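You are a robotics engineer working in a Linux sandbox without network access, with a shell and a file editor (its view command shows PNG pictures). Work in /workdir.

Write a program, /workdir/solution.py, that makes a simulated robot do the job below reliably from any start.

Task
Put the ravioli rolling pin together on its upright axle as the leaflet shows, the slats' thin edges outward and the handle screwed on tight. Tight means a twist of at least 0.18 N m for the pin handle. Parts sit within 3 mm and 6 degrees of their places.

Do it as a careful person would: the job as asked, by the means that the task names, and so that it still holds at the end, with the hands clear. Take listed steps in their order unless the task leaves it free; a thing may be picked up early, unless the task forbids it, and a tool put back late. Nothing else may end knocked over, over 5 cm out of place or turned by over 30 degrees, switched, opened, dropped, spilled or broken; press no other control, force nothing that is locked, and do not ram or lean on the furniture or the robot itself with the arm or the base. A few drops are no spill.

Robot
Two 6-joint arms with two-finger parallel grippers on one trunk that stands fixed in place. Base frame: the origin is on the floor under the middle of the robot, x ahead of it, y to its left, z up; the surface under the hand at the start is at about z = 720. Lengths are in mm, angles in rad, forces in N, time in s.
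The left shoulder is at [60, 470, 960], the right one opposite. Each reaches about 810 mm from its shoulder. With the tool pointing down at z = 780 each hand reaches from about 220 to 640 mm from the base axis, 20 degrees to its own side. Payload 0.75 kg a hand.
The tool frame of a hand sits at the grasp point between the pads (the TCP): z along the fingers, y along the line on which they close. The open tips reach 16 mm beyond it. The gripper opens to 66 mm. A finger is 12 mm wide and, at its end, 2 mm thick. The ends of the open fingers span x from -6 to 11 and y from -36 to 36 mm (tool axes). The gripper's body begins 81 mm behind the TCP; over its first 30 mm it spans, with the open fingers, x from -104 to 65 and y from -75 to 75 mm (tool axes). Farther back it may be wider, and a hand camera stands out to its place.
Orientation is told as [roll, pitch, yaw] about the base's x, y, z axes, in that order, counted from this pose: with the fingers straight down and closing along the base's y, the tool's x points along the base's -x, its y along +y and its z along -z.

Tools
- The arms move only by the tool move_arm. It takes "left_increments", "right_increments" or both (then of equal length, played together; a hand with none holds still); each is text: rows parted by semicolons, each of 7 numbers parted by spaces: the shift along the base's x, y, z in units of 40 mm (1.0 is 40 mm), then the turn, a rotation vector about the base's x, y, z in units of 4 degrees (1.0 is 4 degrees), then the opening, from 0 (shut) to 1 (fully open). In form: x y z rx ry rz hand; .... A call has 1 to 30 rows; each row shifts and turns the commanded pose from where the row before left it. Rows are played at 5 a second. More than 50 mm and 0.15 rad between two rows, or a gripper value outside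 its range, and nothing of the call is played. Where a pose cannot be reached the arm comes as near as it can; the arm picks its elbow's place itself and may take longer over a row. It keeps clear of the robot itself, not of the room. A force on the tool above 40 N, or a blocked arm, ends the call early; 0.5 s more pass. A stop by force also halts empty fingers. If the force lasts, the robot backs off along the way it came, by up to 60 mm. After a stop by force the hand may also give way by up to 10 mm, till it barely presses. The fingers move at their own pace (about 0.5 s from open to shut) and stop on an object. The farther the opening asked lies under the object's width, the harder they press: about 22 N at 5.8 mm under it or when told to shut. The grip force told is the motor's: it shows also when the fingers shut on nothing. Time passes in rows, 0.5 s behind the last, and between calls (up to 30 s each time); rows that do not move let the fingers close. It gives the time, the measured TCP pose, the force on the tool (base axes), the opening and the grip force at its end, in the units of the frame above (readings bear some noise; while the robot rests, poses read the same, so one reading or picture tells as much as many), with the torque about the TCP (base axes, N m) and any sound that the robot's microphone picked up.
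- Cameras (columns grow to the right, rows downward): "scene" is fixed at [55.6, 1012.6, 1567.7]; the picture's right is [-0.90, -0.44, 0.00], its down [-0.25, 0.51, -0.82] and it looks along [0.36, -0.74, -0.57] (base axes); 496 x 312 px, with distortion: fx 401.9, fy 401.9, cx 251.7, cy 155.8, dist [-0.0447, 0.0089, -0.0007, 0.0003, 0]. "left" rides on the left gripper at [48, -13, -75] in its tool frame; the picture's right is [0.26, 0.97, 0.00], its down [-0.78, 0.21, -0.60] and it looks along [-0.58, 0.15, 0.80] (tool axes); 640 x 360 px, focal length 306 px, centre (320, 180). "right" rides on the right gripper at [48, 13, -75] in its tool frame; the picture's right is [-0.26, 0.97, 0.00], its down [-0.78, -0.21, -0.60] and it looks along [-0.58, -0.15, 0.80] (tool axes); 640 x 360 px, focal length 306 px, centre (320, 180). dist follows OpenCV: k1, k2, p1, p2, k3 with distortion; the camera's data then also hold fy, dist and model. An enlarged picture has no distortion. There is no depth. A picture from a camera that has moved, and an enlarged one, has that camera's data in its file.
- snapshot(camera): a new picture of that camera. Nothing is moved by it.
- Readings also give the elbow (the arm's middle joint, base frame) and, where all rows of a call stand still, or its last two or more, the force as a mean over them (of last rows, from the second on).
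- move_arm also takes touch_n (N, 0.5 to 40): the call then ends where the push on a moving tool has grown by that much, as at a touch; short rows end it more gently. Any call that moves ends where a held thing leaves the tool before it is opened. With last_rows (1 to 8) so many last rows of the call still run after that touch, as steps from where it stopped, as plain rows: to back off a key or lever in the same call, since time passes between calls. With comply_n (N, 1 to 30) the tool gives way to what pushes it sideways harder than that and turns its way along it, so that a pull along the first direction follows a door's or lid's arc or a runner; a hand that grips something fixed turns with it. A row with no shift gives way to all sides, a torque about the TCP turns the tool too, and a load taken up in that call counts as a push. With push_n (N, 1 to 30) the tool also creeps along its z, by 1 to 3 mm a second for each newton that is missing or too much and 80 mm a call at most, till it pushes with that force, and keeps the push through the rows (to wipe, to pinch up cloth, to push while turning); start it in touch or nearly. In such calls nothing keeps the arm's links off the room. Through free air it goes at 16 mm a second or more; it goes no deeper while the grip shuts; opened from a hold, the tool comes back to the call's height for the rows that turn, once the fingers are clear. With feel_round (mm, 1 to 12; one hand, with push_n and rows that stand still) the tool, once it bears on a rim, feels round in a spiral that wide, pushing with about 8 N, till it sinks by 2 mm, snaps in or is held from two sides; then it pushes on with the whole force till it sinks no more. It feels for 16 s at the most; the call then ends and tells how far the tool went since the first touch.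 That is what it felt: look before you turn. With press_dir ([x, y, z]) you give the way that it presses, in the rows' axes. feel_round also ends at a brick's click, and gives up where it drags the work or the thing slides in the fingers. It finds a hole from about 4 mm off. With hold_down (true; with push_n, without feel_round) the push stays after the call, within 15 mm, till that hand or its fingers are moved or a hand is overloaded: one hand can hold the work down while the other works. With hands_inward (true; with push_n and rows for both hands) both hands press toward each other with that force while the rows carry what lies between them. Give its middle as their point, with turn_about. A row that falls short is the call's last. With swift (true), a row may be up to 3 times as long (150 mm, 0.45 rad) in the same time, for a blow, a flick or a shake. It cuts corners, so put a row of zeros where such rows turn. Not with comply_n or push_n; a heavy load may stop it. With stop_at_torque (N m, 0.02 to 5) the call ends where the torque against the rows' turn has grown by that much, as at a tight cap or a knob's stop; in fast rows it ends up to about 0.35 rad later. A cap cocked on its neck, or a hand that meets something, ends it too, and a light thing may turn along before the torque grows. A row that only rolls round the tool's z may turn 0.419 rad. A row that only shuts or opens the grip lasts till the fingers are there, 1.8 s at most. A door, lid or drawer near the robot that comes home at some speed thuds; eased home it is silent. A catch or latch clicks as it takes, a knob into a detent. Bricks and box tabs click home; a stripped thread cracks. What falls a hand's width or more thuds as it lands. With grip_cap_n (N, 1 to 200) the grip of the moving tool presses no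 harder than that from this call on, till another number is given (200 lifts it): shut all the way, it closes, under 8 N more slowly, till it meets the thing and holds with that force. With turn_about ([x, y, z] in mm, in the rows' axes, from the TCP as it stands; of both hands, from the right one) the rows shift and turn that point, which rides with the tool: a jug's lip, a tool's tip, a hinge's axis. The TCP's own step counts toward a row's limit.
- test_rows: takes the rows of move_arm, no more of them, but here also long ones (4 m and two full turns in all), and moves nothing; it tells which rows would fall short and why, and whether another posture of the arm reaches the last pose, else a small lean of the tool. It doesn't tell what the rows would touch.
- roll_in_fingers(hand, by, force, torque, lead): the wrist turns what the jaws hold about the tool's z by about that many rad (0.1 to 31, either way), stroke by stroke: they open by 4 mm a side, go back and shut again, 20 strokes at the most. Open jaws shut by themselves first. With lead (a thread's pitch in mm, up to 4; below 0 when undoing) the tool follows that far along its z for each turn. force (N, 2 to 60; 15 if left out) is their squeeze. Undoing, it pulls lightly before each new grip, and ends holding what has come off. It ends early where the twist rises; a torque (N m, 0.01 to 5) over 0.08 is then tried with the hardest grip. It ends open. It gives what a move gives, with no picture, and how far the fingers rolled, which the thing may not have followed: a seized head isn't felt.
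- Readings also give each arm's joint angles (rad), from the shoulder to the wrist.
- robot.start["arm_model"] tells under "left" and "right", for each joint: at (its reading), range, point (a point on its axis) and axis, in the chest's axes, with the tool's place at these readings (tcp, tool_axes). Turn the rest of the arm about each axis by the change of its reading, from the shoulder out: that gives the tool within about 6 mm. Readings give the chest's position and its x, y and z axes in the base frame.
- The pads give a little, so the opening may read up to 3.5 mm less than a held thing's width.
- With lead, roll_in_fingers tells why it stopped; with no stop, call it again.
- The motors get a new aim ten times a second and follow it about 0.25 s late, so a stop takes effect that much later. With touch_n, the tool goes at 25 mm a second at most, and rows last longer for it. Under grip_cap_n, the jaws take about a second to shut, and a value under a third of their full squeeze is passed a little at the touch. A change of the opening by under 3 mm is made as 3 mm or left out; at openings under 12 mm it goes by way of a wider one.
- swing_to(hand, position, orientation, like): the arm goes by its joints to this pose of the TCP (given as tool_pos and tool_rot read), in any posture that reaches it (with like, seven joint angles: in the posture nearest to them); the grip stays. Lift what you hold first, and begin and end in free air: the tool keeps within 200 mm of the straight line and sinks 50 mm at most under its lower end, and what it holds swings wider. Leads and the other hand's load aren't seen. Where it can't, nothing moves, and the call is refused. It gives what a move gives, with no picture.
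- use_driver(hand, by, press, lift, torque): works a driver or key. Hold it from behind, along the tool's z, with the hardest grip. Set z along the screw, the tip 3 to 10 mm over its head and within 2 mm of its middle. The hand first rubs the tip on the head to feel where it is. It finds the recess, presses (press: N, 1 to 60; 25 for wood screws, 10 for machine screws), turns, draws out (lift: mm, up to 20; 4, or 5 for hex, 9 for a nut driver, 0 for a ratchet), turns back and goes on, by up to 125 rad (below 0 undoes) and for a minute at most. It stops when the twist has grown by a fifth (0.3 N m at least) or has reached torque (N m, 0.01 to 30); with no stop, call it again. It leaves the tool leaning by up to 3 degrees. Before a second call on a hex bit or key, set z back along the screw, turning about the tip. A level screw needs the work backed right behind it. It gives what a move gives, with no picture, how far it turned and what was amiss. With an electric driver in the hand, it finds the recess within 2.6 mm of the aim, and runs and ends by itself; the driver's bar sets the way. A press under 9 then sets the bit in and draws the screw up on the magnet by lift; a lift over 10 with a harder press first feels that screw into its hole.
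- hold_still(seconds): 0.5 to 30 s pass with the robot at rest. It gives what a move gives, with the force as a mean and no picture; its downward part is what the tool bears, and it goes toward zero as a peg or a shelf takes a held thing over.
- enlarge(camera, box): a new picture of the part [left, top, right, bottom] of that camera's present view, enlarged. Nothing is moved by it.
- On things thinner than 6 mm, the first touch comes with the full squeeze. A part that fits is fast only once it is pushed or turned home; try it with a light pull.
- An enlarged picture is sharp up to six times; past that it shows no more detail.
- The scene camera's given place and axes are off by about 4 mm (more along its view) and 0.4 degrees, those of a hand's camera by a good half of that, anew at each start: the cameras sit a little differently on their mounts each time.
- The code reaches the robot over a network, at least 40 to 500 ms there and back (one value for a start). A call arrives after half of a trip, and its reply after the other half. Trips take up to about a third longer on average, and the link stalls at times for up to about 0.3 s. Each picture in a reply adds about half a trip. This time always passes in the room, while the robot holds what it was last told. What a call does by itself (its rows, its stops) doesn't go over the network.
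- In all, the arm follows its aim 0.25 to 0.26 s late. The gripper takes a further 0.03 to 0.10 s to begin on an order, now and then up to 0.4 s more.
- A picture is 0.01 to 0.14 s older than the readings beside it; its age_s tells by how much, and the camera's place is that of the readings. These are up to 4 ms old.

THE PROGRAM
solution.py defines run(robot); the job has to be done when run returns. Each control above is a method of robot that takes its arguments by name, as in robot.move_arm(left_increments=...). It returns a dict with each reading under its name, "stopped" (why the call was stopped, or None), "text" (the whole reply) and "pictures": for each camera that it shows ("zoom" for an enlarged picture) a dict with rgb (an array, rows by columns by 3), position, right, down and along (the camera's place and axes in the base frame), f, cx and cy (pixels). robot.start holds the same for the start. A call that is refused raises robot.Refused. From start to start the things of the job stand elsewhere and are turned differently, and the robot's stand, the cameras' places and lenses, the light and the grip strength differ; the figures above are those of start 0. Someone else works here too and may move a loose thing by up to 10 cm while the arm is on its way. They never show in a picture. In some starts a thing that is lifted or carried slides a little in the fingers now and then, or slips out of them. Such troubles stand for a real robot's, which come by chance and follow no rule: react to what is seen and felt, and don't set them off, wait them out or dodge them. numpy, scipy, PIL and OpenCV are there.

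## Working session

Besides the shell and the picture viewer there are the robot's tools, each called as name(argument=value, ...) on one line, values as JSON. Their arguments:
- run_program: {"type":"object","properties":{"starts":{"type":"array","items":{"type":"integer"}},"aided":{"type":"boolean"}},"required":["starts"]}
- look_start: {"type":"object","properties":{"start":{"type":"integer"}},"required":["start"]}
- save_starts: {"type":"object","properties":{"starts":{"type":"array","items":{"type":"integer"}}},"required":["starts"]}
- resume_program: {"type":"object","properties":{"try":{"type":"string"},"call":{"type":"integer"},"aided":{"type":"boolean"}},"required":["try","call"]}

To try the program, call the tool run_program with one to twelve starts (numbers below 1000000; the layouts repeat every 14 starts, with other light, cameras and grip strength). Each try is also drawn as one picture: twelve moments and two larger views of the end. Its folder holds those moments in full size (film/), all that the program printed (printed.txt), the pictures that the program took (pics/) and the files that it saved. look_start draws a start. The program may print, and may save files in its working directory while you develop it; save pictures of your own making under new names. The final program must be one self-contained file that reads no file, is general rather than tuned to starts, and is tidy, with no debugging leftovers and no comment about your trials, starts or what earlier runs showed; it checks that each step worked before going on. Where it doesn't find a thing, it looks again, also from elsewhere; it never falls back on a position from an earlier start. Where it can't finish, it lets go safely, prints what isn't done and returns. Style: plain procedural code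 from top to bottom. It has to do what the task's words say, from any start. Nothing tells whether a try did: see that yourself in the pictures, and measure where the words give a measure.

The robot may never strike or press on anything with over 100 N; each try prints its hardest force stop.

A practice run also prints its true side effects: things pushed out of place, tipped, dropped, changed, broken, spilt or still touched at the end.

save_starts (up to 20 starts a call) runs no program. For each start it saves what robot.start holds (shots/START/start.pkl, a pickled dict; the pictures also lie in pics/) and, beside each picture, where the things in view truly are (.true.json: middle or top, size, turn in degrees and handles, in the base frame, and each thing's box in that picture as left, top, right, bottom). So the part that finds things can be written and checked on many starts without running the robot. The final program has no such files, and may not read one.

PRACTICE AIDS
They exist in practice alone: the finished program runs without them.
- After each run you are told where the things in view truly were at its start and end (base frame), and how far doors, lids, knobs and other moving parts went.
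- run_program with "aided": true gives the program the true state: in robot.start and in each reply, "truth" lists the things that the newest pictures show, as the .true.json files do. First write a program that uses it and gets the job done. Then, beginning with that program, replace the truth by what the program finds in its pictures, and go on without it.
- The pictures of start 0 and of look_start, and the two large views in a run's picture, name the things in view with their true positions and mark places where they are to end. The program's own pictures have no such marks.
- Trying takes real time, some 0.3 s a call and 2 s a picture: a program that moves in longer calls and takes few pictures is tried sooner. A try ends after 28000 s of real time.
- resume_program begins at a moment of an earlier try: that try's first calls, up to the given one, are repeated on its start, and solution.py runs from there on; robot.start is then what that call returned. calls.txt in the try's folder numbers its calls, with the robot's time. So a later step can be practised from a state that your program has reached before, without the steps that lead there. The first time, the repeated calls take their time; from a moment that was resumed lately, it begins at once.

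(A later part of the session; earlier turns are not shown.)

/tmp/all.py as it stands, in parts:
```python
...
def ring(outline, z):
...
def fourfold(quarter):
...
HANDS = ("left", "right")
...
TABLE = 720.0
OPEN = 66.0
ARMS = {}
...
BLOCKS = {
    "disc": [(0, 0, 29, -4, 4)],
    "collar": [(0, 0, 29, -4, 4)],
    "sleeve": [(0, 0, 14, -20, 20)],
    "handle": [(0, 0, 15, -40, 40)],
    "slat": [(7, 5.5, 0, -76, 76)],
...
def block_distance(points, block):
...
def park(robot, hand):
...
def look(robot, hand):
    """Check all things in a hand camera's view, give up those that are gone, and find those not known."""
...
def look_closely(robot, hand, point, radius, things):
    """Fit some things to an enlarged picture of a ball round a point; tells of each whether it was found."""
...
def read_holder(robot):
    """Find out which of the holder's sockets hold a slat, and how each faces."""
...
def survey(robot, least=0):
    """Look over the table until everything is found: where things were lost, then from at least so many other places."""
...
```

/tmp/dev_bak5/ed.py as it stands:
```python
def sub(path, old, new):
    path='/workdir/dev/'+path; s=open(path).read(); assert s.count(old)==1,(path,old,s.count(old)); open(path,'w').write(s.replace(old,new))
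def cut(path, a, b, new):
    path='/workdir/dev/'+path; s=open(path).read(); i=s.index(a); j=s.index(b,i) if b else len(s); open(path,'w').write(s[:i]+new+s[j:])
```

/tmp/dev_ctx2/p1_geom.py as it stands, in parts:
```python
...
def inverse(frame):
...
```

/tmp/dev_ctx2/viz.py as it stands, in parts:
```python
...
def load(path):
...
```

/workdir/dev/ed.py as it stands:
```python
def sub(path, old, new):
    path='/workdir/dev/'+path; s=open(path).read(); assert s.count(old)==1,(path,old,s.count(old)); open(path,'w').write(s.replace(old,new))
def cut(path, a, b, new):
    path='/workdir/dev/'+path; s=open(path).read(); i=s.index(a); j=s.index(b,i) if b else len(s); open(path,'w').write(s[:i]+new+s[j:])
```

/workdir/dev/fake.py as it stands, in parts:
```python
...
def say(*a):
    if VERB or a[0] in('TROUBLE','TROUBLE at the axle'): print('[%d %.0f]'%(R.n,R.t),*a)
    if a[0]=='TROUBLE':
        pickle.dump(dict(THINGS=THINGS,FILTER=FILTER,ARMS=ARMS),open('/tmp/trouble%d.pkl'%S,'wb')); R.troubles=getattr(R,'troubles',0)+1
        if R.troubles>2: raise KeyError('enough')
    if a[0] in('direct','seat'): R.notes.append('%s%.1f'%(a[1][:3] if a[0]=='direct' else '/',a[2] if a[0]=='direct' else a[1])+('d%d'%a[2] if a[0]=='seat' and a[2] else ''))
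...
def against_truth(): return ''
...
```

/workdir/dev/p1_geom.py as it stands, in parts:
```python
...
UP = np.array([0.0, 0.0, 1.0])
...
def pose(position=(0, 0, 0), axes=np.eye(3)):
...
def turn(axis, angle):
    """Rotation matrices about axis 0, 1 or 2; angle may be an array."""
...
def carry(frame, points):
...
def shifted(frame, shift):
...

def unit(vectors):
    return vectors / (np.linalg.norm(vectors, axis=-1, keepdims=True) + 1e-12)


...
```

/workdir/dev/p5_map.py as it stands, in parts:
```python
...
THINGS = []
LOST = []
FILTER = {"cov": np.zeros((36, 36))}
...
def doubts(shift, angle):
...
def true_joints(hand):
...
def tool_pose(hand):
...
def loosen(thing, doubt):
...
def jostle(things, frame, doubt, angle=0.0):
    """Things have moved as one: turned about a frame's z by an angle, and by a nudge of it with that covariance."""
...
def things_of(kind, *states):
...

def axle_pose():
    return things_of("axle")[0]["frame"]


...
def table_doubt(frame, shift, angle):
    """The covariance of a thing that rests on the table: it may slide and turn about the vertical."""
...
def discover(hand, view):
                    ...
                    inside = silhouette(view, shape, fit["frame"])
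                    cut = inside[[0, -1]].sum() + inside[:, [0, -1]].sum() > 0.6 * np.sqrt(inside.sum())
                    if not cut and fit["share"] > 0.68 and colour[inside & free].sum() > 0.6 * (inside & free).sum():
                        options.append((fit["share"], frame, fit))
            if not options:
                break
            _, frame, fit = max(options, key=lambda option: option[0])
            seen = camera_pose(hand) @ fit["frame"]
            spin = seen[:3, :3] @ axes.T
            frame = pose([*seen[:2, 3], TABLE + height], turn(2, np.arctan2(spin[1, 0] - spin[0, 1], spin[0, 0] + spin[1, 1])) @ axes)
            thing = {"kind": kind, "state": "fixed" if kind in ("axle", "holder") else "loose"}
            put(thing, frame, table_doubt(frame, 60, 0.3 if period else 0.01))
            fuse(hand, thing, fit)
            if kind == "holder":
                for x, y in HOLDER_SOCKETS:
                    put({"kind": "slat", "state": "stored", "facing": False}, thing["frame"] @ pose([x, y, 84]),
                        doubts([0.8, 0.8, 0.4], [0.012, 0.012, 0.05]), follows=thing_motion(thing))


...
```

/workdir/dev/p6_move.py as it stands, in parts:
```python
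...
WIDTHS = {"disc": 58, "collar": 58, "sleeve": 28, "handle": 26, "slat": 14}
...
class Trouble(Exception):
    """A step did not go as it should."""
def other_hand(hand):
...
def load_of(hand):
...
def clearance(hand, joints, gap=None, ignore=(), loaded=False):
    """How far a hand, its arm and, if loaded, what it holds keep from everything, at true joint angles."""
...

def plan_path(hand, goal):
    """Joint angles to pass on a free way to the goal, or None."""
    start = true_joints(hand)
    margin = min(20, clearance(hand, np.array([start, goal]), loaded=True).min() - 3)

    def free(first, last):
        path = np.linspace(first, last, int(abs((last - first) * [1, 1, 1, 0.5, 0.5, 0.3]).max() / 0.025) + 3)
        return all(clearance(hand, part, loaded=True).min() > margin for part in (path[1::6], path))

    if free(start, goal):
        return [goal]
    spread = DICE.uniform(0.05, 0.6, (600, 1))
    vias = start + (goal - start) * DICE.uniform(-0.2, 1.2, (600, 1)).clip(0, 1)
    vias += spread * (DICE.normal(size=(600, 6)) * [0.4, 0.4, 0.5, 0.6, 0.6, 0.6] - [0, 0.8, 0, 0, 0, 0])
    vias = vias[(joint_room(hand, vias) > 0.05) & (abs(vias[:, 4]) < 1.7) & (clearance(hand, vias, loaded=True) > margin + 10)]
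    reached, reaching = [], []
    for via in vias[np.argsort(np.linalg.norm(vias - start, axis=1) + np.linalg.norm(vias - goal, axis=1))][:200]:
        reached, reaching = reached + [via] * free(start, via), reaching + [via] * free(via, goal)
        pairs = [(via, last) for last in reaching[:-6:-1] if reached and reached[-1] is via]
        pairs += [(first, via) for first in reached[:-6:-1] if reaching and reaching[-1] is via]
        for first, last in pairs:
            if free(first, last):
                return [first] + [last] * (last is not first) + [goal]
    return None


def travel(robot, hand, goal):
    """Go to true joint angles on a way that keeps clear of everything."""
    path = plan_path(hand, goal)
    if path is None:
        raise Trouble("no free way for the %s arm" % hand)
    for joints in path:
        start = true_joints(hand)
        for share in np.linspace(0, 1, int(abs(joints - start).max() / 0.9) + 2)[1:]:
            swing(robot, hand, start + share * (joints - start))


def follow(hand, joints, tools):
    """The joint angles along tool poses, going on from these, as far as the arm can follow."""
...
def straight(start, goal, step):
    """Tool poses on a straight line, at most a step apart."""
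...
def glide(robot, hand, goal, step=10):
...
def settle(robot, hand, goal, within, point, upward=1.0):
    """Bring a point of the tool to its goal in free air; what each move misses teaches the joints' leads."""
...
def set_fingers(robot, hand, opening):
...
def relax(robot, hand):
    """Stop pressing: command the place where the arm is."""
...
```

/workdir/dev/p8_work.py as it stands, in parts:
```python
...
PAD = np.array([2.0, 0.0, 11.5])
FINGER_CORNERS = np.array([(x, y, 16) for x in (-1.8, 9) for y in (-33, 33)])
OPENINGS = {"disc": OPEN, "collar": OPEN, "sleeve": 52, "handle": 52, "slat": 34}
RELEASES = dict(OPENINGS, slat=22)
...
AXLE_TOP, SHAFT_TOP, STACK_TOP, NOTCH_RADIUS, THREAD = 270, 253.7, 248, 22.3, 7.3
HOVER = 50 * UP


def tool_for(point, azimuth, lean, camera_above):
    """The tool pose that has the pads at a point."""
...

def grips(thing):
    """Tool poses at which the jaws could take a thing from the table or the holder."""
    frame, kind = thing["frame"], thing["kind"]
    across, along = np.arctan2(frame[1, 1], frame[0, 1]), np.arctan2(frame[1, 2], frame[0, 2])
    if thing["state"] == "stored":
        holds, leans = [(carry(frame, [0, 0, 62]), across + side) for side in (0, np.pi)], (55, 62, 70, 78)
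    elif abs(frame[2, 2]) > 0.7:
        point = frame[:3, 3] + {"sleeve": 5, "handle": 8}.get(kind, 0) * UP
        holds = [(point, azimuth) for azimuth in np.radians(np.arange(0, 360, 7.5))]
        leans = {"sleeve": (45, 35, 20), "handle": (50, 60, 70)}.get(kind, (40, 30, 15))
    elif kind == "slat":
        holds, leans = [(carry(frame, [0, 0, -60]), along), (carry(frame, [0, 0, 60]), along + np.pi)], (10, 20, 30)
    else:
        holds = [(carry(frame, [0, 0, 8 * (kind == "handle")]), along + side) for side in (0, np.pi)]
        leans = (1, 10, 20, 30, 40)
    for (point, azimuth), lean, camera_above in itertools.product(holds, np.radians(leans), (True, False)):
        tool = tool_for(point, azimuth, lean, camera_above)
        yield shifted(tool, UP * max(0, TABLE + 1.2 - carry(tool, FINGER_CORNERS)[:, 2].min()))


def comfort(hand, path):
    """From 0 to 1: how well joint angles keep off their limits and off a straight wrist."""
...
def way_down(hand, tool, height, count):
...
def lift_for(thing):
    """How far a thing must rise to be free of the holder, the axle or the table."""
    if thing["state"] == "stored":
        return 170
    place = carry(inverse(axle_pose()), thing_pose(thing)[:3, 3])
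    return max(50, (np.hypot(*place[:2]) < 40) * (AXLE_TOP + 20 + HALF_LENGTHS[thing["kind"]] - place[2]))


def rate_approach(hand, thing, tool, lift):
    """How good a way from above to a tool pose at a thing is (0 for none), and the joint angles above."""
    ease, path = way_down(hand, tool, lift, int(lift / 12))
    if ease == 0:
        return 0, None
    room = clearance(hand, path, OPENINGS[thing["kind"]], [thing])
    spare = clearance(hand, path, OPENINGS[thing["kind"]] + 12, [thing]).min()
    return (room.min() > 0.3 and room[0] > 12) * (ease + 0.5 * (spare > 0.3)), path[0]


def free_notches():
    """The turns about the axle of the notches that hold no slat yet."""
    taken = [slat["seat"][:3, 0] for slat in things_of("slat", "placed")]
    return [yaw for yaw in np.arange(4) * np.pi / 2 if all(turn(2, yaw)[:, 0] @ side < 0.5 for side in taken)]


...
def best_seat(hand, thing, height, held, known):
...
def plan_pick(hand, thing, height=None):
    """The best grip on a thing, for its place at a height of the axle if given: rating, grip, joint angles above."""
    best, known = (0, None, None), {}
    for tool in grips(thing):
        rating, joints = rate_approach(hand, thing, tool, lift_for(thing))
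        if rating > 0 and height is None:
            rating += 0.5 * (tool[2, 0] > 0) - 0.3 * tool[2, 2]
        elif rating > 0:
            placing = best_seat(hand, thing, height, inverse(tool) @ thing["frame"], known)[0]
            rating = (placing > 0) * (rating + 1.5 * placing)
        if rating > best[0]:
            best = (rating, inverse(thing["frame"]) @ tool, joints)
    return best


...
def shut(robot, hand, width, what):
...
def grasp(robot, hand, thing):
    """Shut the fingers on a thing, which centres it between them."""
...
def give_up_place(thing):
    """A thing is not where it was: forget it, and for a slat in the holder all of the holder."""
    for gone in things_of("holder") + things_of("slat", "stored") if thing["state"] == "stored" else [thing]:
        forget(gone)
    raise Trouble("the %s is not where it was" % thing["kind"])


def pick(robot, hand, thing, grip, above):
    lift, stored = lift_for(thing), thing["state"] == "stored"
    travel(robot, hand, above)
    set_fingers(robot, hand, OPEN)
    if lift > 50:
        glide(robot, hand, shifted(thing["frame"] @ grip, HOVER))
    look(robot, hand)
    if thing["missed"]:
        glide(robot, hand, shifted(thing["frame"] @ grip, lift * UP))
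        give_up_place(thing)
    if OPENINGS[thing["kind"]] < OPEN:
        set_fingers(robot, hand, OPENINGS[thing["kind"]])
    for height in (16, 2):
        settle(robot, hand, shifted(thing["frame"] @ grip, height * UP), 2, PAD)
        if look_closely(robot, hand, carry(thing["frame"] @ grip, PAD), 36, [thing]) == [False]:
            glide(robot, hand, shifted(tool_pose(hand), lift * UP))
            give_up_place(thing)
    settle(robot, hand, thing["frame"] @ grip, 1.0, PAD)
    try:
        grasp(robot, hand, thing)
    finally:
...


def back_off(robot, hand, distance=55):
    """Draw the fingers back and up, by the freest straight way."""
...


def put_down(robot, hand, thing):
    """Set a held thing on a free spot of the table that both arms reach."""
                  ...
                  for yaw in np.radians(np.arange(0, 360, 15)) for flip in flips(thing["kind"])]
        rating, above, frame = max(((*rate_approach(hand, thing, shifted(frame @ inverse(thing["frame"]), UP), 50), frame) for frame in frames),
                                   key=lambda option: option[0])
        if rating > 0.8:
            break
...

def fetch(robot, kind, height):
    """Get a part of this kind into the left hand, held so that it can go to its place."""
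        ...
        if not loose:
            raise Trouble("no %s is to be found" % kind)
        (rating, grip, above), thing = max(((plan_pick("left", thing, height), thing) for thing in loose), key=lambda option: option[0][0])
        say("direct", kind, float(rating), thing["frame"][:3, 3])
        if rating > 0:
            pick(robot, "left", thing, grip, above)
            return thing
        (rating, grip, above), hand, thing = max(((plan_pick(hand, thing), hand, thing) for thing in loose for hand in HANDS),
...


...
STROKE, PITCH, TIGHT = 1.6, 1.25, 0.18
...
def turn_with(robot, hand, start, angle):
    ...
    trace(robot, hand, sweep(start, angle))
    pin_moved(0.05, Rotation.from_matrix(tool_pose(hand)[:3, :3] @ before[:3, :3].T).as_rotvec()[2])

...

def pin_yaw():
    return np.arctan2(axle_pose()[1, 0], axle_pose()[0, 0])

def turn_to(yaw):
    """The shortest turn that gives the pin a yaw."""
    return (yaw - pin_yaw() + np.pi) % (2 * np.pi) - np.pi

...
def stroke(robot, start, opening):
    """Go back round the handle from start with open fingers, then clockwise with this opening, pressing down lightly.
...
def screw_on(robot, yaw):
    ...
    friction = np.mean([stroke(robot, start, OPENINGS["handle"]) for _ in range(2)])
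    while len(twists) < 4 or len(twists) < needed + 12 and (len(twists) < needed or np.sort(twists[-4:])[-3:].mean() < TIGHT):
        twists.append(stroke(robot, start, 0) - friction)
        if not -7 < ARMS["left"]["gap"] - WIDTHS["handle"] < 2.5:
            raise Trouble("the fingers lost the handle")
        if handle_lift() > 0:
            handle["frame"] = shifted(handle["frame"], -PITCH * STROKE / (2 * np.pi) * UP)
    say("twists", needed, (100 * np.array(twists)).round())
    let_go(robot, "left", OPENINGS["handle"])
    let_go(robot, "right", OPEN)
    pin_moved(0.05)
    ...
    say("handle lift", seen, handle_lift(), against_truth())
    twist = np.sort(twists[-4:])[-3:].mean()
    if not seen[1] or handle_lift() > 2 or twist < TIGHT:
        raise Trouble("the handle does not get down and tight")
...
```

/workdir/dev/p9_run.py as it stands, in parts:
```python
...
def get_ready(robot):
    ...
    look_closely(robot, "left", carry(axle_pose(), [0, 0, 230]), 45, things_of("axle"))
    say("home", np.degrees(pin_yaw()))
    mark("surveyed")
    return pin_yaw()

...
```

```bash
cd /workdir && cat > /tmp/e1.py <<'E'
exec(open('/workdir/dev/ed.py').read())
f='p8_work.py'
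sub(f,'leans = {"sleeve": (45, 35, 20), "handle": (50, 60, 70)}.get(kind, (40, 30, 15))','leans = {"sleeve": (45, 38, 30, 20), "handle": (50, 60, 70)}.get(kind, (40, 35, 30, 25, 15))')
sub(f,'''        return 170
''','''        return 90
''')
cut(f,'def rate_approach(','def free_notches','''def rate_approach(hand, thing, tool, gone=()):
    """How good the way from above to a tool pose at a thing is (0 for none), and the joint angles above."""
    lift = 50 if thing["hand"] else lift_for(thing)
    ease, path = way_down(hand, tool, lift, int(lift / 12))
    if ease == 0:
        return 0, None
    room = clearance(hand, path, OPENINGS[thing["kind"]], [thing, *gone])
    if room.min() < 0.3 or room[0] < 8:
        return 0, None
    return ease * (1 + 0.5 * (clearance(hand, path, OPENINGS[thing["kind"]] + 12, [thing, *gone]).min() > 0.3)), path[0]


''')
sub(f,'rate_approach(hand, thing, tool, lift_for(thing))','rate_approach(hand, thing, tool)')
sub(f,'''shifted(frame @ inverse(thing["frame"]), UP), 50), frame)''','''shifted(frame @ inverse(thing["frame"]), UP)), frame)''')
sub(f,'''            rating += 0.5 * (tool[2, 0] > 0) - 0.3 * tool[2, 2]
''','''            rating *= 1 + 0.3 * (tool[2, 0] > 0) - 0.2 * tool[2, 2]
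''')
sub(f,'''            placing = best_seat(hand, thing, height, inverse(tool) @ thing["frame"], known)[0]
            rating = (placing > 0) * (rating + 1.5 * placing)
''','''            rating *= best_seat(hand, thing, height, inverse(tool) @ thing["frame"], known)[0]
''')
cut(f,'def pick(robot','def back_off','''def approach(robot, hand, thing, grip, above):
    """Bring the open fingers down round a thing, looking at it on the way."""
    lift = lift_for(thing)
    travel(robot, hand, above)
    set_fingers(robot, hand, OPEN)
    if lift > 50:
        glide(robot, hand, shifted(thing["frame"] @ grip, HOVER))
    look(robot, hand)
    if thing["missed"]:
        glide(robot, hand, shifted(thing["frame"] @ grip, lift * UP))
        give_up_place(thing)
    if OPENINGS[thing["kind"]] < OPEN:
        set_fingers(robot, hand, OPENINGS[thing["kind"]])
    for height in (16, 2):
        settle(robot, hand, shifted(thing["frame"] @ grip, height * UP), 2, PAD)
        if look_closely(robot, hand, carry(thing["frame"] @ grip, PAD), 36, [thing]) == [False]:
            glide(robot, hand, shifted(tool_pose(hand), lift * UP))
            give_up_place(thing)
    settle(robot, hand, thing["frame"] @ grip, 1.0, PAD)


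def pick(robot, hand, thing, grip, above):
    lift, stored = lift_for(thing), thing["state"] == "stored"
    approach(robot, hand, thing, grip, above)
    try:
        grasp(robot, hand, thing)
    finally:
        glide(robot, hand, shifted(tool_pose(hand), lift * UP), 6)
    if stored:
        holder = things_of("holder")[0]
        jostle(holder_and_slats(), holder["frame"], table_doubt(holder["frame"], 2, 0.03))


''')
sub(f,'''things_of("holder") + things_of("slat", "stored") if thing''','''holder_and_slats() if thing''')
sub(f,'''def fetch(robot, kind, height):''','''# ---------------------------------------------------------------- getting at the parts

HOLDER_MOVED = np.zeros(3)
HOLDER_SHIFT, HOLDER_TURN, EASY = 38, 0.38, 0.6
DRAG_DEPTH = 68 * UP


def holder_motion(step):
    """The motion, in the base's axes, that shifts the holder by step[:2] and turns it by step[2]."""
    middle = things_of("holder")[0]["frame"][:3, 3]
    return pose(middle + [*step[:2], 0], turn(2, step[2])) @ pose(-middle)


def ease_of_taking(thing, gone):
    """How good the best grip on a thing is, up to EASY, without the things that will be gone by then."""
    best = 0
    for hand in HANDS[:1 if thing["kind"] == "slat" else 2]:
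        for tool in grips(thing):
            best = max(best, rate_approach(hand, thing, tool, gone)[0])
            if best > EASY:
                return EASY
    return best


def ease_after(step, things, gone):
    """How well the hardest of some things could be taken after a step of the holder; 0 where it would hit something."""
    group, motion = holder_and_slats(), holder_motion(step)
    frames = [member["frame"] for member in group]
    rim = ring(fourfold([(50, y) for y in range(-50, 50, 10)]), 5)
    rim = np.vstack([carry(holder_motion(share * step) @ frames[0], rim) for share in (0.5, 1)])
    for thing in things_of(None, "loose") + things_of("axle"):
        if step.any() and block_distance(carry(inverse(thing["frame"]), rim), BLOCKS[thing["kind"]][0]).min() < 8:
            return 0
    for member in group:
        member["frame"] = motion @ member["frame"]
    ease = min(ease_of_taking(thing, gone) for thing in things)
    for member, frame in zip(group, frames):
        member["frame"] = frame
    return ease


def plan_drag(step):
    """The best grip on a slat by which to drag the holder a step: rating, slat, grip and joint angles above."""
    best = (0, None, None, None)
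    for slat in things_of("slat", "stored"):
        for tool in grips(slat):
            rating, above = rate_approach("left", slat, tool)
            low, end = shifted(tool, -DRAG_DEPTH), holder_motion(step) @ shifted(tool, -DRAG_DEPTH)
            down = straight(shifted(tool, lift_for(slat) * UP), low, 20)
            tools = down + straight(low, end, 15) + straight(end, shifted(end, DRAG_DEPTH + HOVER), 20)
            path = follow("left", above, tools) if rating else []
            if (len(path) == len(tools) and comfort("left", path) > best[0]
                    and clearance("left", path[:len(down)], OPENINGS["slat"], [slat]).min() > 1
                    and clearance("left", path, OPENINGS["slat"], holder_and_slats()).min() > 3):
                best = (comfort("left", path), slat, inverse(slat["frame"]) @ tool, above)
    return best


def drag_holder(robot, step, slat, grip, above):
    """Take a slat just over its socket and draw the holder along by it."""
    approach(robot, "left", slat, grip, above)
    glide(robot, "left", shifted(tool_pose("left"), -DRAG_DEPTH), 6)
    shut(robot, "left", WIDTHS["slat"], "slat")
    holder, before = things_of("holder")[0], tool_pose("left")
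    glide(robot, "left", holder_motion(step) @ before, 4)
    relax(robot, "left")
    motion, first = tool_pose("left") @ inverse(before), holder["frame"]
    jostle(holder_and_slats(), first, table_doubt(first, 4, 0.08), yaw_of(motion))
    for member in holder_and_slats():
        member["frame"] = shifted(member["frame"], (motion @ first - first)[:3, 3] * [1, 1, 0])
    for member in things_of("slat", "stored"):
        loosen(member, doubts([0.6, 0.6, 0.2], [0.012, 0.012, 0.04]))
    set_fingers(robot, "left", OPENINGS["slat"])
    glide(robot, "left", shifted(tool_pose("left"), DRAG_DEPTH + HOVER), 6)
    set_fingers(robot, "left", OPEN)
    look(robot, "left")
    HOLDER_MOVED[:] += [*(holder["frame"] - first)[:2, 3], yaw_of(holder["frame"] @ inverse(first))]
    say("dragged", step * [1, 1, 57], HOLDER_MOVED * [1, 1, 57], holder["missed"], against_truth())


def make_room(robot, things, gone):
    """Where the hardest of some things is awkward to take, shift the holder a little, if that helps."""
    now = ease_after(np.zeros(3), things, gone) if things_of("slat", "stored") else EASY
    if now == EASY:
        return
    read_holder(robot)
    toward = unit((ARMS["left"]["shoulder"] - things_of("holder")[0]["frame"][:3, 3])[:2])
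    shifts = [np.zeros(2)] + [HOLDER_SHIFT * turn(2, angle)[:2, :2] @ toward for angle in (0, 0.7, -0.7, 1.4, -1.4)]
    steps = [np.r_[shift, angle] - HOLDER_MOVED for angle in (0, HOLDER_TURN, -HOLDER_TURN) for shift in shifts]
    for ease, step in sorted(((ease_after(step, things, gone), step) for step in steps), key=lambda option: -option[0]):
        say("room", float(now), float(ease), step * [1, 1, 57])
        if ease < now + 0.1:
            return
        rating, *drag = plan_drag(step)
        if rating > 0.2:
            return drag_holder(robot, step, *drag)


def fetch(robot, kind, height):''')
sub(f,'''            raise Trouble("no %s is to be found" % kind)
''','''            raise Trouble("no %s is to be found" % kind)
        if kind == "slat":
            make_room(robot, things_of(None, "loose", "stored"), things_of("slat", "stored"))
        else:
            make_room(robot, [max(loose, key=lambda thing: ease_of_taking(thing, []))], [])
''')
cut(f,'def pin_yaw():','def turn_to','')
sub(f,'yaw - pin_yaw()','yaw - yaw_of(axle_pose())')
sub(f,'Rotation.from_matrix(tool_pose(hand)[:3, :3] @ before[:3, :3].T).as_rotvec()[2]','yaw_of(tool_pose(hand) @ inverse(before))')
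sub(f,'''    while len(twists) < 4 or len(twists) < needed + 12 and (len(twists) < needed or np.sort(twists[-4:])[-3:].mean() < TIGHT):
        twists.append(stroke(robot, start, 0) - friction)
''','''    for count in range(1, int(needed) + 13):
        twists.append(stroke(robot, start, 0) - friction)
        twist = np.sort(twists[-4:])[-3:].mean()
''')
sub(f,'''PITCH * STROKE / (2 * np.pi) * UP)
''','''PITCH * STROKE / (2 * np.pi) * UP)
        if count >= max(needed, 4) and twist >= TIGHT:
            break
''')
sub(f,'''    twist = np.sort(twists[-4:])[-3:].mean()
    if not seen''','''    if not seen''')
g='p9_run.py'
sub(g,'np.degrees(pin_yaw())','np.degrees(yaw_of(axle_pose()))')
sub(g,'return pin_yaw()','return yaw_of(axle_pose())')
sub('p1_geom.py','''def unit(vectors):''','''def yaw_of(frame):
    """How far a nearly upright frame is turned about the vertical."""
    return np.arctan2(frame[1, 0] - frame[0, 1], frame[0, 0] + frame[1, 1])


def unit(vectors):''')
m='p5_map.py'
sub(m,'''            spin = seen[:3, :3] @ axes.T
            frame = pose([*seen[:2, 3], TABLE + height], turn(2, np.arctan2(spin[1, 0] - spin[0, 1], spin[0, 0] + spin[1, 1])) @ axes)
''','''            frame = pose([*seen[:2, 3], TABLE + height], turn(2, yaw_of(seen[:3, :3] @ axes.T)) @ axes)
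''')
sub(m,'''def axle_pose():''','''def holder_and_slats():
    return things_of("holder") + things_of("slat", "stored")


def axle_pose():''')
v='p6_move.py'
cut(v,'def plan_path(','    if free(start, goal)','''def plan_path(hand, goal, widening):
    """Joint angles to pass on a free way to the goal, or None. Away from its ends the way gets wider, by so many mm a rad."""
    start, weights = true_joints(hand), [1, 1, 1, 0.5, 0.5, 0.3]
    ends = np.array([start, goal])
    margins = clearance(hand, ends, loaded=True) - 3

    def spare(path):
        wanted = (margins + widening * abs((path[:, None] - ends) * weights).max(axis=2)).min(axis=1)
        return clearance(hand, path, loaded=True) - np.minimum(wanted, 20)

    def free(first, last):
        path = np.linspace(first, last, int(abs((last - first) * weights).max() / 0.025) + 3)
        return all(spare(part).min() > 0 for part in (path[1::6], path))

''')
sub(v,'(clearance(hand, vias, loaded=True) > margin + 10)','(spare(vias) > 10)')
sub(v,'path = plan_path(hand, goal)','path = plan_path(hand, goal, 60) or plan_path(hand, goal, 0)')
sub('fake.py',"if VERB or a[0] in('TROUBLE','TROUBLE at the axle')","if VERB or a[0] in('TROUBLE','TROUBLE at the axle','room','dragged')")
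E
python3 /tmp/e1.py && cat > allfake.sh <<'E'
#!/bin/bash
cd /workdir; export OMP_NUM_THREADS=1
L=${@:-$(seq 0 13)}
echo $L | tr ' ' '\n' | xargs -P2 -I{} sh -c 'python3 dev/fake.py {} > /tmp/fake{}.txt 2>&1'; for i in $L; do grep -v '^  \|^Trace\|^KeyError\|^$\|^During\|^The pin' /tmp/fake$i.txt | tail -8; done
E
chmod +x allfake.sh; time ./allfake.sh 1 3 6 7 9 10 12 8
```

```text
[132 305] room 0.23320410020585491 0.6 [-31.6  21.2   0. ]
[151 347] dragged [-31.6  21.2   0. ] [-31.6  21.2  -0. ] 0 
start 1 calls 530 pics 149 sim 1296 cpu 27 dis2.8 /1.8d70 sle3.2 /2.2 dis3.0 /2.0d13 sle3.3 /2.2 dis0.9 /2.2 sle1.6 /2.2 dis0.0 dis3.4 /2.2 sla2.8 /1.9d35 sla2.9 /1.9d35 sla2.9 /1.9d35 sla2.9 /1.9d35 col3.2 /2.1 han3.4 /2.2
[250 557] room 0.0 0.6 [-33.   18.9   0. ]
[268 598] dragged [-33.   18.9   0. ] [-33.   18.9  -0. ] 0 
start 3 calls 581 pics 163 sim 1403 cpu 30 dis2.8 /1.8d70 sle3.2 /2.2 dis0.0 dis3.1 /2.0d13 sle3.3 /2.2 dis0.0 dis3.4 /2.2 sle3.4 /2.2 dis0.0 dis3.4 /2.2 sla2.4 /1.9d35 sla2.1 /1.7d35 sla1.7 /1.7d35 sla2.9 /1.9d35 col3.2 /2.1 han3.4 /2.2
[188 423] room 0.43468602892597463 0.43468602892597463 [0. 0. 0.]
[231 516] room 0.0 0.6 [-30.1  23.1   0. ]
[250 559] dragged [-30.1  23.1   0. ] [-30.1  23.1  -0. ] 0 
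start 6 calls 564 pics 156 sim 1366 cpu 26 dis2.8 /1.8d70 sle3.2 /2.2 dis2.5 /1.8d26 sle3.3 /2.2 dis0.0 dis3.4 /2.2 sle3.4 /2.2 dis0.0 dis3.4 /2.2 sla2.8 /1.9d35 sla2.9 /1.9d35 sla2.9 /1.9d35 sla2.9 /1.9d35 col1.0 /1.5 han3.4 /2.2
[225 504] room 0.0 0.6 [-35.3  14.    0. ]
[243 545] dragged [-35.3  14.    0. ] [-35.4  14.   -0. ] 0 
start 7 calls 553 pics 156 sim 1343 cpu 32 dis2.8 /1.8d70 sle3.2 /2.2 dis3.0 /2.0d13 sle3.3 /2.2 dis0.0 dis3.4 /2.2 sle3.4 /2.2 dis0.0 dis3.4 /2.2 sla1.9 /1.8d35 sla2.3 /1.9d35 sla1.6 /1.8d35 sla0.5 /1.9d35 col3.2 /2.1 han3.4 /2.2
[246 549] room 0.0 0.6 [-37.7  -4.7  21.7]
[246 549] room 0.0 0.6 [-37.7  -4.7 -21.7]
[265 594] dragged [-37.7  -4.7 -21.7] [-37.7  -4.7 -21.7] 0 
[353 791] TROUBLE no free spot for the slat
[355 795] TROUBLE at the axle the slat lies wrong in the fingers
[355 795] TROUBLE the slat lies wrong in the fingers
[357 799] TROUBLE no free spot for the slat
start 9 calls 357 pics 117 sim 799 cpu 27 dis2.8 /1.8d70 sle3.2 /2.2 dis0.0 dis3.1 /2.0d13 sle3.3 /2.2 dis0.0 dis3.4 /2.2 sle3.4 /2.2 dis0.0 dis3.4 /2.2 sla2.9 /1.9d35 sla2.0 /1.3d35 sla0.0 /0.0
[229 512] room 0.0 0.6 [-32.6  19.6   0. ]
[245 549] dragged [-32.6  19.6   0. ] [-32.6  19.6  -0. ] 0 
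start 10 calls 548 pics 156 sim 1335 cpu 29 dis2.8 /1.8d70 sle3.2 /2.2 dis3.0 /2.0d13 sle3.3 /2.2 dis0.0 dis3.4 /2.2 sle3.4 /2.2 dis0.0 dis3.4 /2.2 sla2.8 /1.9d35 sla2.9 /1.9d35 sla2.9 /1.9d35 sla2.9 /1.9d35 col1.4 /1.5 han3.4 /2.2
[149 342] room 0.0 0.6 [-32.3  19.9   0. ]
[167 382] dragged [-32.3  19.9   0. ] [-32.3  19.9  -0. ] 0 
start 12 calls 563 pics 156 sim 1365 cpu 27 dis2.8 /1.8d70 sle3.2 /2.2 dis1.8 /2.0d13 sle3.3 /2.2 dis0.0 dis3.4 /2.2 sle1.1 /1.6 dis0.0 dis3.4 /2.2 sla2.8 /1.9d35 sla2.9 /1.9d35 sla2.9 /1.9d35 sla2.9 /1.9d35 col3.2 /2.1 han3.4 /2.2
[246 550] room 0.3733769612064064 0.6 [-32.1  20.3   0. ]
[264 591] dragged [-32.1  20.3   0. ] [-32.1  20.3  -0. ] 0 
start 8 calls 571 pics 163 sim 1383 cpu 28 dis0.2 /1.0d52 sle3.2 /2.2 dis0.0 dis3.0 /2.0d13 sle3.3 /2.2 dis0.0 dis3.3 /2.2 sle3.4 /2.2 dis0.0 dis3.4 /2.2 sla2.8 /1.9d35 sla2.9 /1.9d35 sla2.9 /1.9d35 sla2.9 /1.9d35 col1.3 /1.5 han3.4 /2.2
real	2m0.819s
user	3m45.021s
sys	0m3.078s
```

```bash
cd /workdir && cat > /tmp/e2.py <<'E'
exec(open('/workdir/dev/ed.py').read())
f='p8_work.py'
sub(f,'holds, leans = [(carry(frame, [0, 0, 62]), across + side) for side in (0, np.pi)], (55, 62, 70, 78)','holds, leans = [(carry(frame, [0, 0, 62]), across)], (55, 62, 70, 78)')
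sub(f,'''FINGER_CORNERS = np.array([(x, y, 16) for x in (-1.8, 9) for y in (-33, 33)])
''','')
sub(f,'''def grips(thing):''','''def over_table(tool, kind):
    """A tool pose at a part, raised till the open fingers' ends clear the table."""
    corners = [(x, side * OPENINGS[kind] / 2, 16) for x in (-1.8, 9) for side in (1, -1)]
    return shifted(tool, UP * max(0, TABLE + 1.2 - carry(tool, corners)[:, 2].min()))


def grips(thing):''')
sub(f,'''        tool = tool_for(point, azimuth, lean, camera_above)
        yield shifted(tool, UP * max(0, TABLE + 1.2 - carry(tool, FINGER_CORNERS)[:, 2].min()))
''','''        yield over_table(tool_for(point, azimuth, lean, camera_above), kind)
''')
cut(f,'        rating, above, frame = max(((*rate_approach','        if rating > 0.8','''        tools = [over_table(shifted(frame @ inverse(thing["frame"]), UP), thing["kind"]) for frame in frames]
        rating, above, frame = max(((*rate_approach(hand, thing, tool), frame) for tool, frame in zip(tools, frames)),
                                   key=lambda option: option[0])
''')
cut(f,'def fetch(robot','# ------','''def best_pick(hands, things, height=None):
    """The best of all grips of these hands on these things: rating, hand, thing, grip, joint angles above."""
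    plans = [(plan_pick(hand, thing, height), hand, thing) for thing in things for hand in hands]
    (rating, grip, above), hand, thing = max(plans, key=lambda plan: plan[0][0])
    return rating, hand, thing, grip, above


def fetch(robot, kind, height):
    """Get a part of this kind into the left hand, held so that it can go to its place. Awkward ones are first moved nearer."""
    if load_of("left"):
        return load_of("left")
    for attempt in range(5):
        if LOST or not things_of(kind, "loose", "stored"):
            survey(robot)
        park(robot, "right")
        if kind == "slat":
            read_holder(robot)
        loose = things_of(kind, "loose", "stored")
        if not loose:
            raise Trouble("no %s is to be found" % kind)
        if kind == "slat":
            make_room(robot, things_of(None, "loose", "stored"), things_of("slat", "stored"))
        else:
            make_room(robot, [max(loose, key=lambda thing: ease_of_taking(thing, []))], [])
        direct = best_pick(["left"], loose, height)
        say("direct", kind, float(direct[0]), direct[2]["frame"][:3, 3])
        ferry = best_pick(HANDS, loose) if direct[0] <= (attempt == 0 and kind != "slat") else direct
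        rating, hand, thing, grip, above = plan = ferry if ferry[0] > 1.3 * direct[0] else direct
        if rating == 0:
            raise Trouble("no hand can reach the %s" % kind)
        park(robot, other_hand(hand))
        pick(robot, hand, thing, grip, above)
        if plan is direct:
            return thing
        put_down(robot, hand, thing)
        park(robot, hand)
    raise Trouble("the %s can't be taken as needed" % kind)


''')
E
python3 /tmp/e2.py && time ./allfake.sh
```

```text
[247 551] room 0.2732635535491523 0.2732635535491523 [0. 0. 0.]
[297 661] room 0.2732635535491523 0.2732635535491523 [0. 0. 0.]
[350 776] room 0.2732635535491523 0.2732635535491523 [0. 0. 0.]
[407 900] room 0.2732635535491523 0.2732635535491523 [0. 0. 0.]
start 0 calls 566 pics 159 sim 1369 cpu 31 dis2.1 /1.8d70 sle3.2 /2.2 dis0.0 dis3.0 /2.0d13 sle3.3 /2.2 dis0.0 dis3.1 /2.2 sle2.9 /2.2 dis0.0 dis3.4 /2.2 sla2.8 /1.9d35 sla2.9 /1.9d35 sla2.9 /1.9d35 sla2.9 /1.9d35 col0.4 /1.5 han3.4 /2.2
[150 344] room 0.23320410020585491 0.6 [-31.6  21.2   0. ]
[165 378] dragged [-31.6  21.2   0. ] [-31.6  21.2  -0. ] 0 
start 1 calls 557 pics 156 sim 1353 cpu 28 dis2.8 /1.8d70 sle3.2 /2.2 dis3.0 /2.0d13 sle3.3 /2.2 dis0.9 dis3.4 /2.2 sle1.6 /2.2 dis0.9 dis3.4 /2.2 sla2.8 /1.9d35 sla2.9 /1.9d35 sla2.9 /1.9d35 sla2.9 /1.9d35 col3.2 /2.1 han3.4 /2.2
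layout lacks ['slat']
start 2 calls 504 pics 145 sim 1241 cpu 25 dis2.8 /1.8d70 sle3.2 /2.2 dis2.3 /1.5 sle3.3 /2.2 dis1.0 /2.2 sle2.5 /1.6 dis0.0 dis3.4 /2.2 sla2.9 /1.9d35 sla2.9 /1.9d35 sla2.9 /1.9d35 sla2.9 /1.9d35 col3.2 /2.1 han3.4 /2.2
[250 557] room 0.0 0.6 [-33.   18.9   0. ]
[268 598] dragged [-33.   18.9   0. ] [-33.   18.9  -0. ] 0 
start 3 calls 581 pics 163 sim 1403 cpu 29 dis2.8 /1.8d70 sle3.2 /2.2 dis0.0 dis3.1 /2.0d13 sle3.3 /2.2 dis0.0 dis3.4 /2.2 sle3.4 /2.2 dis0.0 dis3.4 /2.2 sla2.4 /1.9d35 sla2.1 /1.7d35 sla1.7 /1.7d35 sla2.9 /1.9d35 col3.2 /2.1 han3.4 /2.2
start 4 calls 549 pics 152 sim 1332 cpu 28 dis2.8 /1.8d70 sle3.2 /2.1 dis2.4 /2.0d13 sle3.3 /2.2 dis0.0 dis3.4 /2.2 sle3.4 /2.2 dis0.0 dis3.4 /2.2 sla2.8 /1.9d35 sla2.9 /1.9d35 sla2.9 /1.9d35 sla2.9 /1.9d35 col3.2 /2.1 han3.3 /2.2
[217 488] room 0.20898292280010278 0.6 [-30.7  22.4   0. ]
[235 529] dragged [-30.7  22.4   0. ] [-30.7  22.4  -0. ] 0 
start 5 calls 584 pics 163 sim 1408 cpu 31 dis2.7 /1.8d70 sle3.2 /2.2 dis2.7 /1.9d13 sle3.3 /2.2 dis0.5 dis3.4 /2.2 sle3.4 /2.2 dis0.5 dis3.4 /2.2 sla2.8 /1.9d35 sla2.9 /1.9d35 sla2.9 /1.9d35 sla2.9 /1.9d35 col3.2 /2.1 han0.5 han3.4 /2.2
[188 423] room 0.43468602892597463 0.43468602892597463 [0. 0. 0.]
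[231 516] room 0.0 0.6 [-30.1  23.1   0. ]
[250 559] dragged [-30.1  23.1   0. ] [-30.1  23.1  -0. ] 0 
start 6 calls 564 pics 156 sim 1366 cpu 25 dis2.8 /1.8d70 sle3.2 /2.2 dis2.5 /1.8d26 sle3.3 /2.2 dis0.0 dis3.4 /2.2 sle3.4 /2.2 dis0.0 dis3.4 /2.2 sla2.8 /1.9d35 sla2.9 /1.9d35 sla2.9 /1.9d35 sla2.9 /1.9d35 col1.0 /1.5 han3.4 /2.2
[225 504] room 0.0 0.6 [ 0.   0.  21.7]
[243 548] dragged [ 0.   0.  21.7] [-0.   0.  21.7] 0 
start 7 calls 548 pics 156 sim 1337 cpu 32 dis2.8 /1.8d70 sle3.2 /2.2 dis3.0 /2.0d13 sle3.3 /2.2 dis0.0 dis3.4 /2.2 sle3.4 /2.2 dis0.0 dis3.4 /2.2 sla2.9 /1.9d35 sla2.9 /1.9d35 sla2.9 /1.9d35 sla2.9 /1.9d35 col3.2 /2.1 han3.4 /2.2
[291 641] room 0.3733769612064064 0.6 [-32.1  20.3   0. ]
[308 680] dragged [-32.1  20.3   0. ] [-32.1  20.3   0. ] 0 
start 8 calls 607 pics 170 sim 1457 cpu 34 dis0.2 dis2.8 /1.8d70 sle3.2 /2.2 dis0.2 dis3.0 /2.0d13 sle3.3 /2.2 dis0.0 dis3.4 /2.2 sle3.4 /2.2 dis0.0 dis3.4 /2.2 sla2.8 /1.9d35 sla2.9 /1.9d35 sla2.9 /1.9d35 sla2.9 /1.9d35 col1.3 /1.5 han3.4 /2.2
[246 549] room 0.0 0.6 [-37.7  -4.7  21.7]
[246 549] room 0.0 0.0 [0. 0. 0.]
[246 549] TROUBLE no hand can reach the slat
[246 549] room 0.0 0.6 [ 0.   0.  21.7]
[246 549] room 0.0 0.6 [-37.7  -4.7  21.7]
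[246 549] room 0.0 0.0 [0. 0. 0.]
[246 549] TROUBLE no hand can reach the slat
start 9 calls 246 pics 92 sim 549 cpu 22 dis2.8 /1.8d70 sle3.2 /2.2 dis0.0 dis3.1 /2.0d13 sle3.3 /2.2 dis0.0 dis3.4 /2.2 sle3.4 /2.2 dis0.0 dis3.4 /2.2 sla0.0 sla0.0 sla0.0
[229 512] room 0.0 0.6 [-32.6  19.6   0. ]
[245 549] dragged [-32.6  19.6   0. ] [-32.6  19.6  -0. ] 0 
start 10 calls 548 pics 156 sim 1335 cpu 28 dis2.8 /1.8d70 sle3.2 /2.2 dis3.0 /2.0d13 sle3.3 /2.2 dis0.0 dis3.4 /2.2 sle3.4 /2.2 dis0.0 dis3.4 /2.2 sla2.8 /1.9d35 sla2.9 /1.9d35 sla2.9 /1.9d35 sla2.9 /1.9d35 col1.4 /1.5 han3.4 /2.2
[147 337] room 0.4157251262710959 0.5506684789572347 [-33.4  18.    0. ]
[163 374] dragged [-33.4  18.    0. ] [-33.5  18.   -0. ] 0 
start 11 calls 543 pics 156 sim 1325 cpu 26 dis2.8 /1.8d70 sle3.2 /2.2 dis1.8 /2.0d13 sle3.3 /2.2 dis0.0 dis3.4 /2.2 sle1.0 /2.2 dis0.0 dis3.4 /2.2 sla2.9 /1.9d35 sla2.9 /1.9d35 sla2.9 /1.9d35 sla2.9 /1.9d35 col3.2 /2.1 han1.9 /2.2
[149 342] room 0.0 0.6 [-32.3  19.9   0. ]
[167 382] dragged [-32.3  19.9   0. ] [-32.3  19.9  -0. ] 0 
start 12 calls 563 pics 156 sim 1365 cpu 26 dis2.8 /1.8d70 sle3.2 /2.2 dis1.8 /2.0d13 sle3.3 /2.2 dis0.0 dis3.4 /2.2 sle1.1 /1.6 dis0.0 dis3.4 /2.2 sla2.8 /1.9d35 sla2.9 /1.9d35 sla2.9 /1.9d35 sla2.9 /1.9d35 col3.2 /2.1 han3.4 /2.2
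start 13 calls 534 pics 152 sim 1302 cpu 28 dis2.8 /1.8d70 sle3.2 /2.1 dis2.8 /2.0d13 sle3.3 /2.2 dis0.0 dis3.4 /2.2 sle3.4 /2.2 dis0.0 dis3.4 /2.2 sla2.8 /1.9d35 sla2.9 /1.9d35 sla2.9 /1.9d35 sla2.9 /1.9d35 col3.2 /2.1 han2.5 /1.6
real	3m23.470s
user	6m32.847s
sys	0m5.273s
```

```bash
cd /workdir && cat > /tmp/e3.py <<'E'
exec(open('/workdir/dev/ed.py').read())
f='p8_work.py'
sub(f,'(40, 35, 30, 25, 15)','(40, 47, 35, 30, 25, 15)')
sub(f,'''        for tool in grips(slat):
            rating, above = rate_approach("left", slat, tool)''','''        for tool in [*grips(slat), *grips(dict(slat, frame=slat["frame"] @ pose(axes=turn(2, np.pi))))]:
            rating, above = rate_approach("left", slat, tool)''')
E
python3 /tmp/e3.py && time ./allfake.sh 9 0; python3 - <<'E'
import sys; sys.argv=['x','9']
exec(open('/workdir/dev/lib.py').read())
np.set_printoptions(precision=2,suppress=True,linewidth=200)
d=pickle.load(open('/tmp/trouble9.pkl','rb')); THINGS[:]=d['THINGS']; FILTER.update(d['FILTER']); ARMS.update(d['ARMS'])
for step in ([0,0,.38],[-37.7,-4.7,.38]):
  step=np.array(step)
  for slat in things_of('slat','stored'):
    for tool in [*grips(slat), *grips(dict(slat, frame=slat["frame"] @ pose(axes=turn(2, np.pi))))]:
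            rating, above = rate_approach("left", slat, tool)
            if not rating: continue
            low, end = shifted(tool, -DRAG_DEPTH), holder_motion(step) @ shifted(tool, -DRAG_DEPTH)
            down = straight(shifted(tool, lift_for(slat) * UP), low, 20)
            tools = down + straight(low, end, 15) + straight(end, shifted(end, DRAG_DEPTH + HOVER), 20)
            path = follow("left", above, tools)
            print(step,slat['frame'][:2,3],round(np.degrees(np.arctan2(tool[1,2],tool[0,2]))),round(np.degrees(np.arccos(-tool[2,2]))),tool[2,0]>0,round(rating,2),len(path),len(tools),comfort('left',path),clearance("left", path[:len(down)], OPENINGS["slat"], [slat]).min(),clearance("left", path, OPENINGS["slat"], holder_and_slats()).min())
E
```

```text
[246 549] room 0.0 0.6 [-37.7  -4.7  21.7]
[246 549] room 0.0 0.0 [0. 0. 0.]
[246 549] TROUBLE no hand can reach the slat
[246 549] room 0.0 0.6 [ 0.   0.  21.7]
[246 549] room 0.0 0.6 [-37.7  -4.7  21.7]
[246 549] room 0.0 0.0 [0. 0. 0.]
[246 549] TROUBLE no hand can reach the slat
start 9 calls 246 pics 92 sim 549 cpu 24 dis2.8 /1.8d70 sle3.2 /2.2 dis0.0 dis3.1 /2.0d13 sle3.3 /2.2 dis0.0 dis3.4 /2.2 sle3.4 /2.2 dis0.0 dis3.4 /2.2 sla0.0 sla0.0 sla0.0
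[247 551] room 0.43856779969295273 0.44013594352799945 [-31.8  20.7   0. ]
[297 661] room 0.43856779969295273 0.44013594352799945 [-31.8  20.7   0. ]
[350 776] room 0.43856779969295273 0.44013594352799945 [-31.8  20.7   0. ]
[407 900] room 0.43856779969295273 0.44013594352799945 [-31.8  20.7   0. ]
start 0 calls 567 pics 159 sim 1370 cpu 36 dis2.1 /1.8d70 sle3.2 /2.2 dis0.5 dis3.0 /2.0d13 sle3.3 /2.2 dis0.6 dis3.1 /2.2 sle2.9 /2.2 dis0.0 dis3.4 /2.2 sla2.8 /1.9d35 sla2.9 /1.9d35 sla2.9 /1.9d35 sla2.9 /1.9d35 col0.7 /1.5 han3.4 /2.2
[0.   0.   0.38] [488. 161.] 53 55 True 1.03 12 24 0.2951682357272064 10.423809535436291 -1.2494233390527612
[0.   0.   0.38] [488. 161.] 53 55 False 1.03 13 24 0.13877142421264627 10.53934346962729 -5.5963231321059155
[0.   0.   0.38] [488. 161.] 53 62 True 0.77 11 24 0.23226261220272865 10.67011522219859 4.757077550309578
[0.   0.   0.38] [488. 161.] 53 62 False 0.76 11 24 0.269522233844679 10.521380991961777 4.132737873218591
[0.   0.   0.38] [488. 161.] 53 70 True 0.45 9 24 0.1328098739288297 8.997534360615191 8.997534360615191
[0.   0.   0.38] [488. 161.] 53 70 False 0.44 10 24 0.11726008609977079 11.517689300046342 11.261070338624393
[0.   0.   0.38] [488. 161.] 53 78 True 0.11 7 24 0.09451761784150081 13.148115592241055 13.148115592241055
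[0.   0.   0.38] [488. 161.] 53 78 False 0.11 7 24 0.09019552179448498 12.913656219949274 12.913656219949274
[-37.7   -4.7    0.38] [488. 161.] 53 55 True 1.03 13 24 0.2470141787417794 10.423809535436291 4.258601904110961
[-37.7   -4.7    0.38] [488. 161.] 53 55 False 1.03 14 24 0.1437993523627738 10.53934346962729 3.0666899069411713
[-37.7   -4.7    0.38] [488. 161.] 53 62 True 0.77 12 24 0.1272269541859039 10.67011522219859 6.6436932619213955
[-37.7   -4.7    0.38] [488. 161.] 53 62 False 0.76 12 24 0.16779674823736399 10.521380991961777 6.002789207133791
[-37.7   -4.7    0.38] [488. 161.] 53 70 True 0.45 9 24 0.1328098739288297 8.997534360615191 8.997534360615191
[-37.7   -4.7    0.38] [488. 161.] 53 70 False 0.44 10 24 0.12806933479836857 11.517689300046342 11.517689300046342
[-37.7   -4.7    0.38] [488. 161.] 53 78 True 0.11 7 24 0.09451761784150081 13.148115592241055 13.148115592241055
[-37.7   -4.7    0.38] [488. 161.] 53 78 False 0.11 7 24 0.09019552179448498 12.913656219949274 12.913656219949274
real	0m36.563s
user	1m0.167s
sys	0m0.715s
```

```bash
cd /workdir && cat > /tmp/e4.py <<'E'
exec(open('/workdir/dev/ed.py').read())
f='p8_work.py'
cut(f,'def plan_drag(step)','def drag_holder','''def plan_drag(step):
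    """The best grip on a slat by which to drag the holder a step: rating, slat, grip and joint angles above.

    The jaws close across the slat's two edges, or less firmly on the flanks of its thick edge.
    """
    best = (0, None, None, None)
    for slat, quarter, lean, camera_above in itertools.product(things_of("slat", "stored"), range(4), SLAT_LEANS, (True, False)):
        point, firmness = (carry(slat["frame"], [0, 0, 62]), 1) if quarter % 2 else (carry(slat["frame"], [-5, 0, 62]), 0.5)
        tool = tool_for(point, yaw_of(slat["frame"]) + quarter * np.pi / 2, np.radians(lean), camera_above)
        rating, above = rate_approach("left", slat, tool)
        low, end = shifted(tool, -DRAG_DEPTH), holder_motion(step) @ shifted(tool, -DRAG_DEPTH)
        down = straight(shifted(tool, lift_for(slat) * UP), low, 20)
        tools = down + straight(low, end, 15) + straight(end, shifted(end, DRAG_DEPTH + HOVER), 20)
        path = follow("left", above, tools) if rating else []
        if (len(path) == len(tools) and firmness * comfort("left", path) > best[0]
                and clearance("left", path[:len(down)], OPENINGS["slat"], [slat]).min() > 1
                and clearance("left", path, OPENINGS["slat"], holder_and_slats()).min() > 3):
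            best = (firmness * comfort("left", path), slat, inverse(slat["frame"]) @ tool, above)
    return best


''')
sub(f,'across)], (55, 62, 70, 78)','across)], SLAT_LEANS')
sub(f,'''HOVER = 50 * UP
''','''HOVER = 50 * UP
SLAT_LEANS = (55, 62, 70, 78)
''')
sub(f,'''    shut(robot, "left", WIDTHS["slat"], "slat")
    holder, before''','''    shut(robot, "left", 13, "slat")
    holder, before''')
sub('fake.py','<4]','<5]')
E
python3 /tmp/e4.py && time ./allfake.sh 9 3 7 12
```

```text
[246 549] room 0.0 0.6 [ 0.   0.  21.7]
[264 592] dragged [ 0.   0.  21.7] [ 0.  -0.  21.7] 0 
start 9 calls 582 pics 163 sim 1408 cpu 32 dis2.8 /1.8d70 sle3.2 /2.2 dis0.0 dis3.1 /2.0d13 sle3.3 /2.2 dis0.0 dis3.4 /2.2 sle3.4 /2.2 dis0.0 dis3.4 /2.2 sla2.8 /1.9d35 sla2.4 /1.7d35 sla2.9 /1.9d35 sla2.4 /1.7d35 col3.2 /2.1 han3.4 /2.2
[250 557] room 0.0 0.6 [-33.   18.9   0. ]
[268 598] dragged [-33.   18.9   0. ] [-33.   18.9  -0. ] 0 
start 3 calls 578 pics 163 sim 1396 cpu 31 dis2.8 /1.8d70 sle3.2 /2.2 dis0.3 dis3.1 /2.0d13 sle3.3 /2.2 dis0.0 dis3.4 /2.2 sle3.4 /2.2 dis0.0 dis3.4 /2.2 sla2.4 /1.9d35 sla2.1 /1.7d35 sla1.7 /1.7d35 sla2.9 /1.9d35 col3.2 /2.1 han3.4 /2.2
[225 504] room 0.0 0.6 [ 0.   0.  21.7]
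[242 546] dragged [ 0.   0.  21.7] [ 0.  -0.  21.7] 0 
[260 584] TROUBLE at the axle no free way for the right arm
[260 584] TROUBLE no free way for the right arm
start 7 calls 551 pics 157 sim 1344 cpu 36 dis2.8 /1.8d70 sle3.2 /2.2 dis3.0 /2.0d13 sle3.3 /2.2 dis0.0 dis3.4 /2.2 sle3.4 /2.2 dis0.0 dis3.4 /2.2 sla2.9 /1.9d35 /1.9d35 sla2.9 /1.9d35 sla2.9 /1.9d35 sla2.9 /1.9d35 col3.2 /2.1 han3.4 /2.2
[149 342] room 0.0 0.6 [-32.3  19.9   0. ]
[167 382] dragged [-32.3  19.9   0. ] [-32.3  19.9  -0. ] 0 
start 12 calls 563 pics 156 sim 1365 cpu 27 dis2.8 /1.8d70 sle3.2 /2.2 dis1.8 /2.0d13 sle3.3 /2.2 dis0.0 dis3.4 /2.2 sle1.1 /1.6 dis0.0 dis3.4 /2.2 sla2.8 /1.9d35 sla2.9 /1.9d35 sla2.9 /1.9d35 sla2.9 /1.9d35 col3.2 /2.1 han3.4 /2.2
real	1m8.831s
user	2m6.206s
sys	0m1.633s
```

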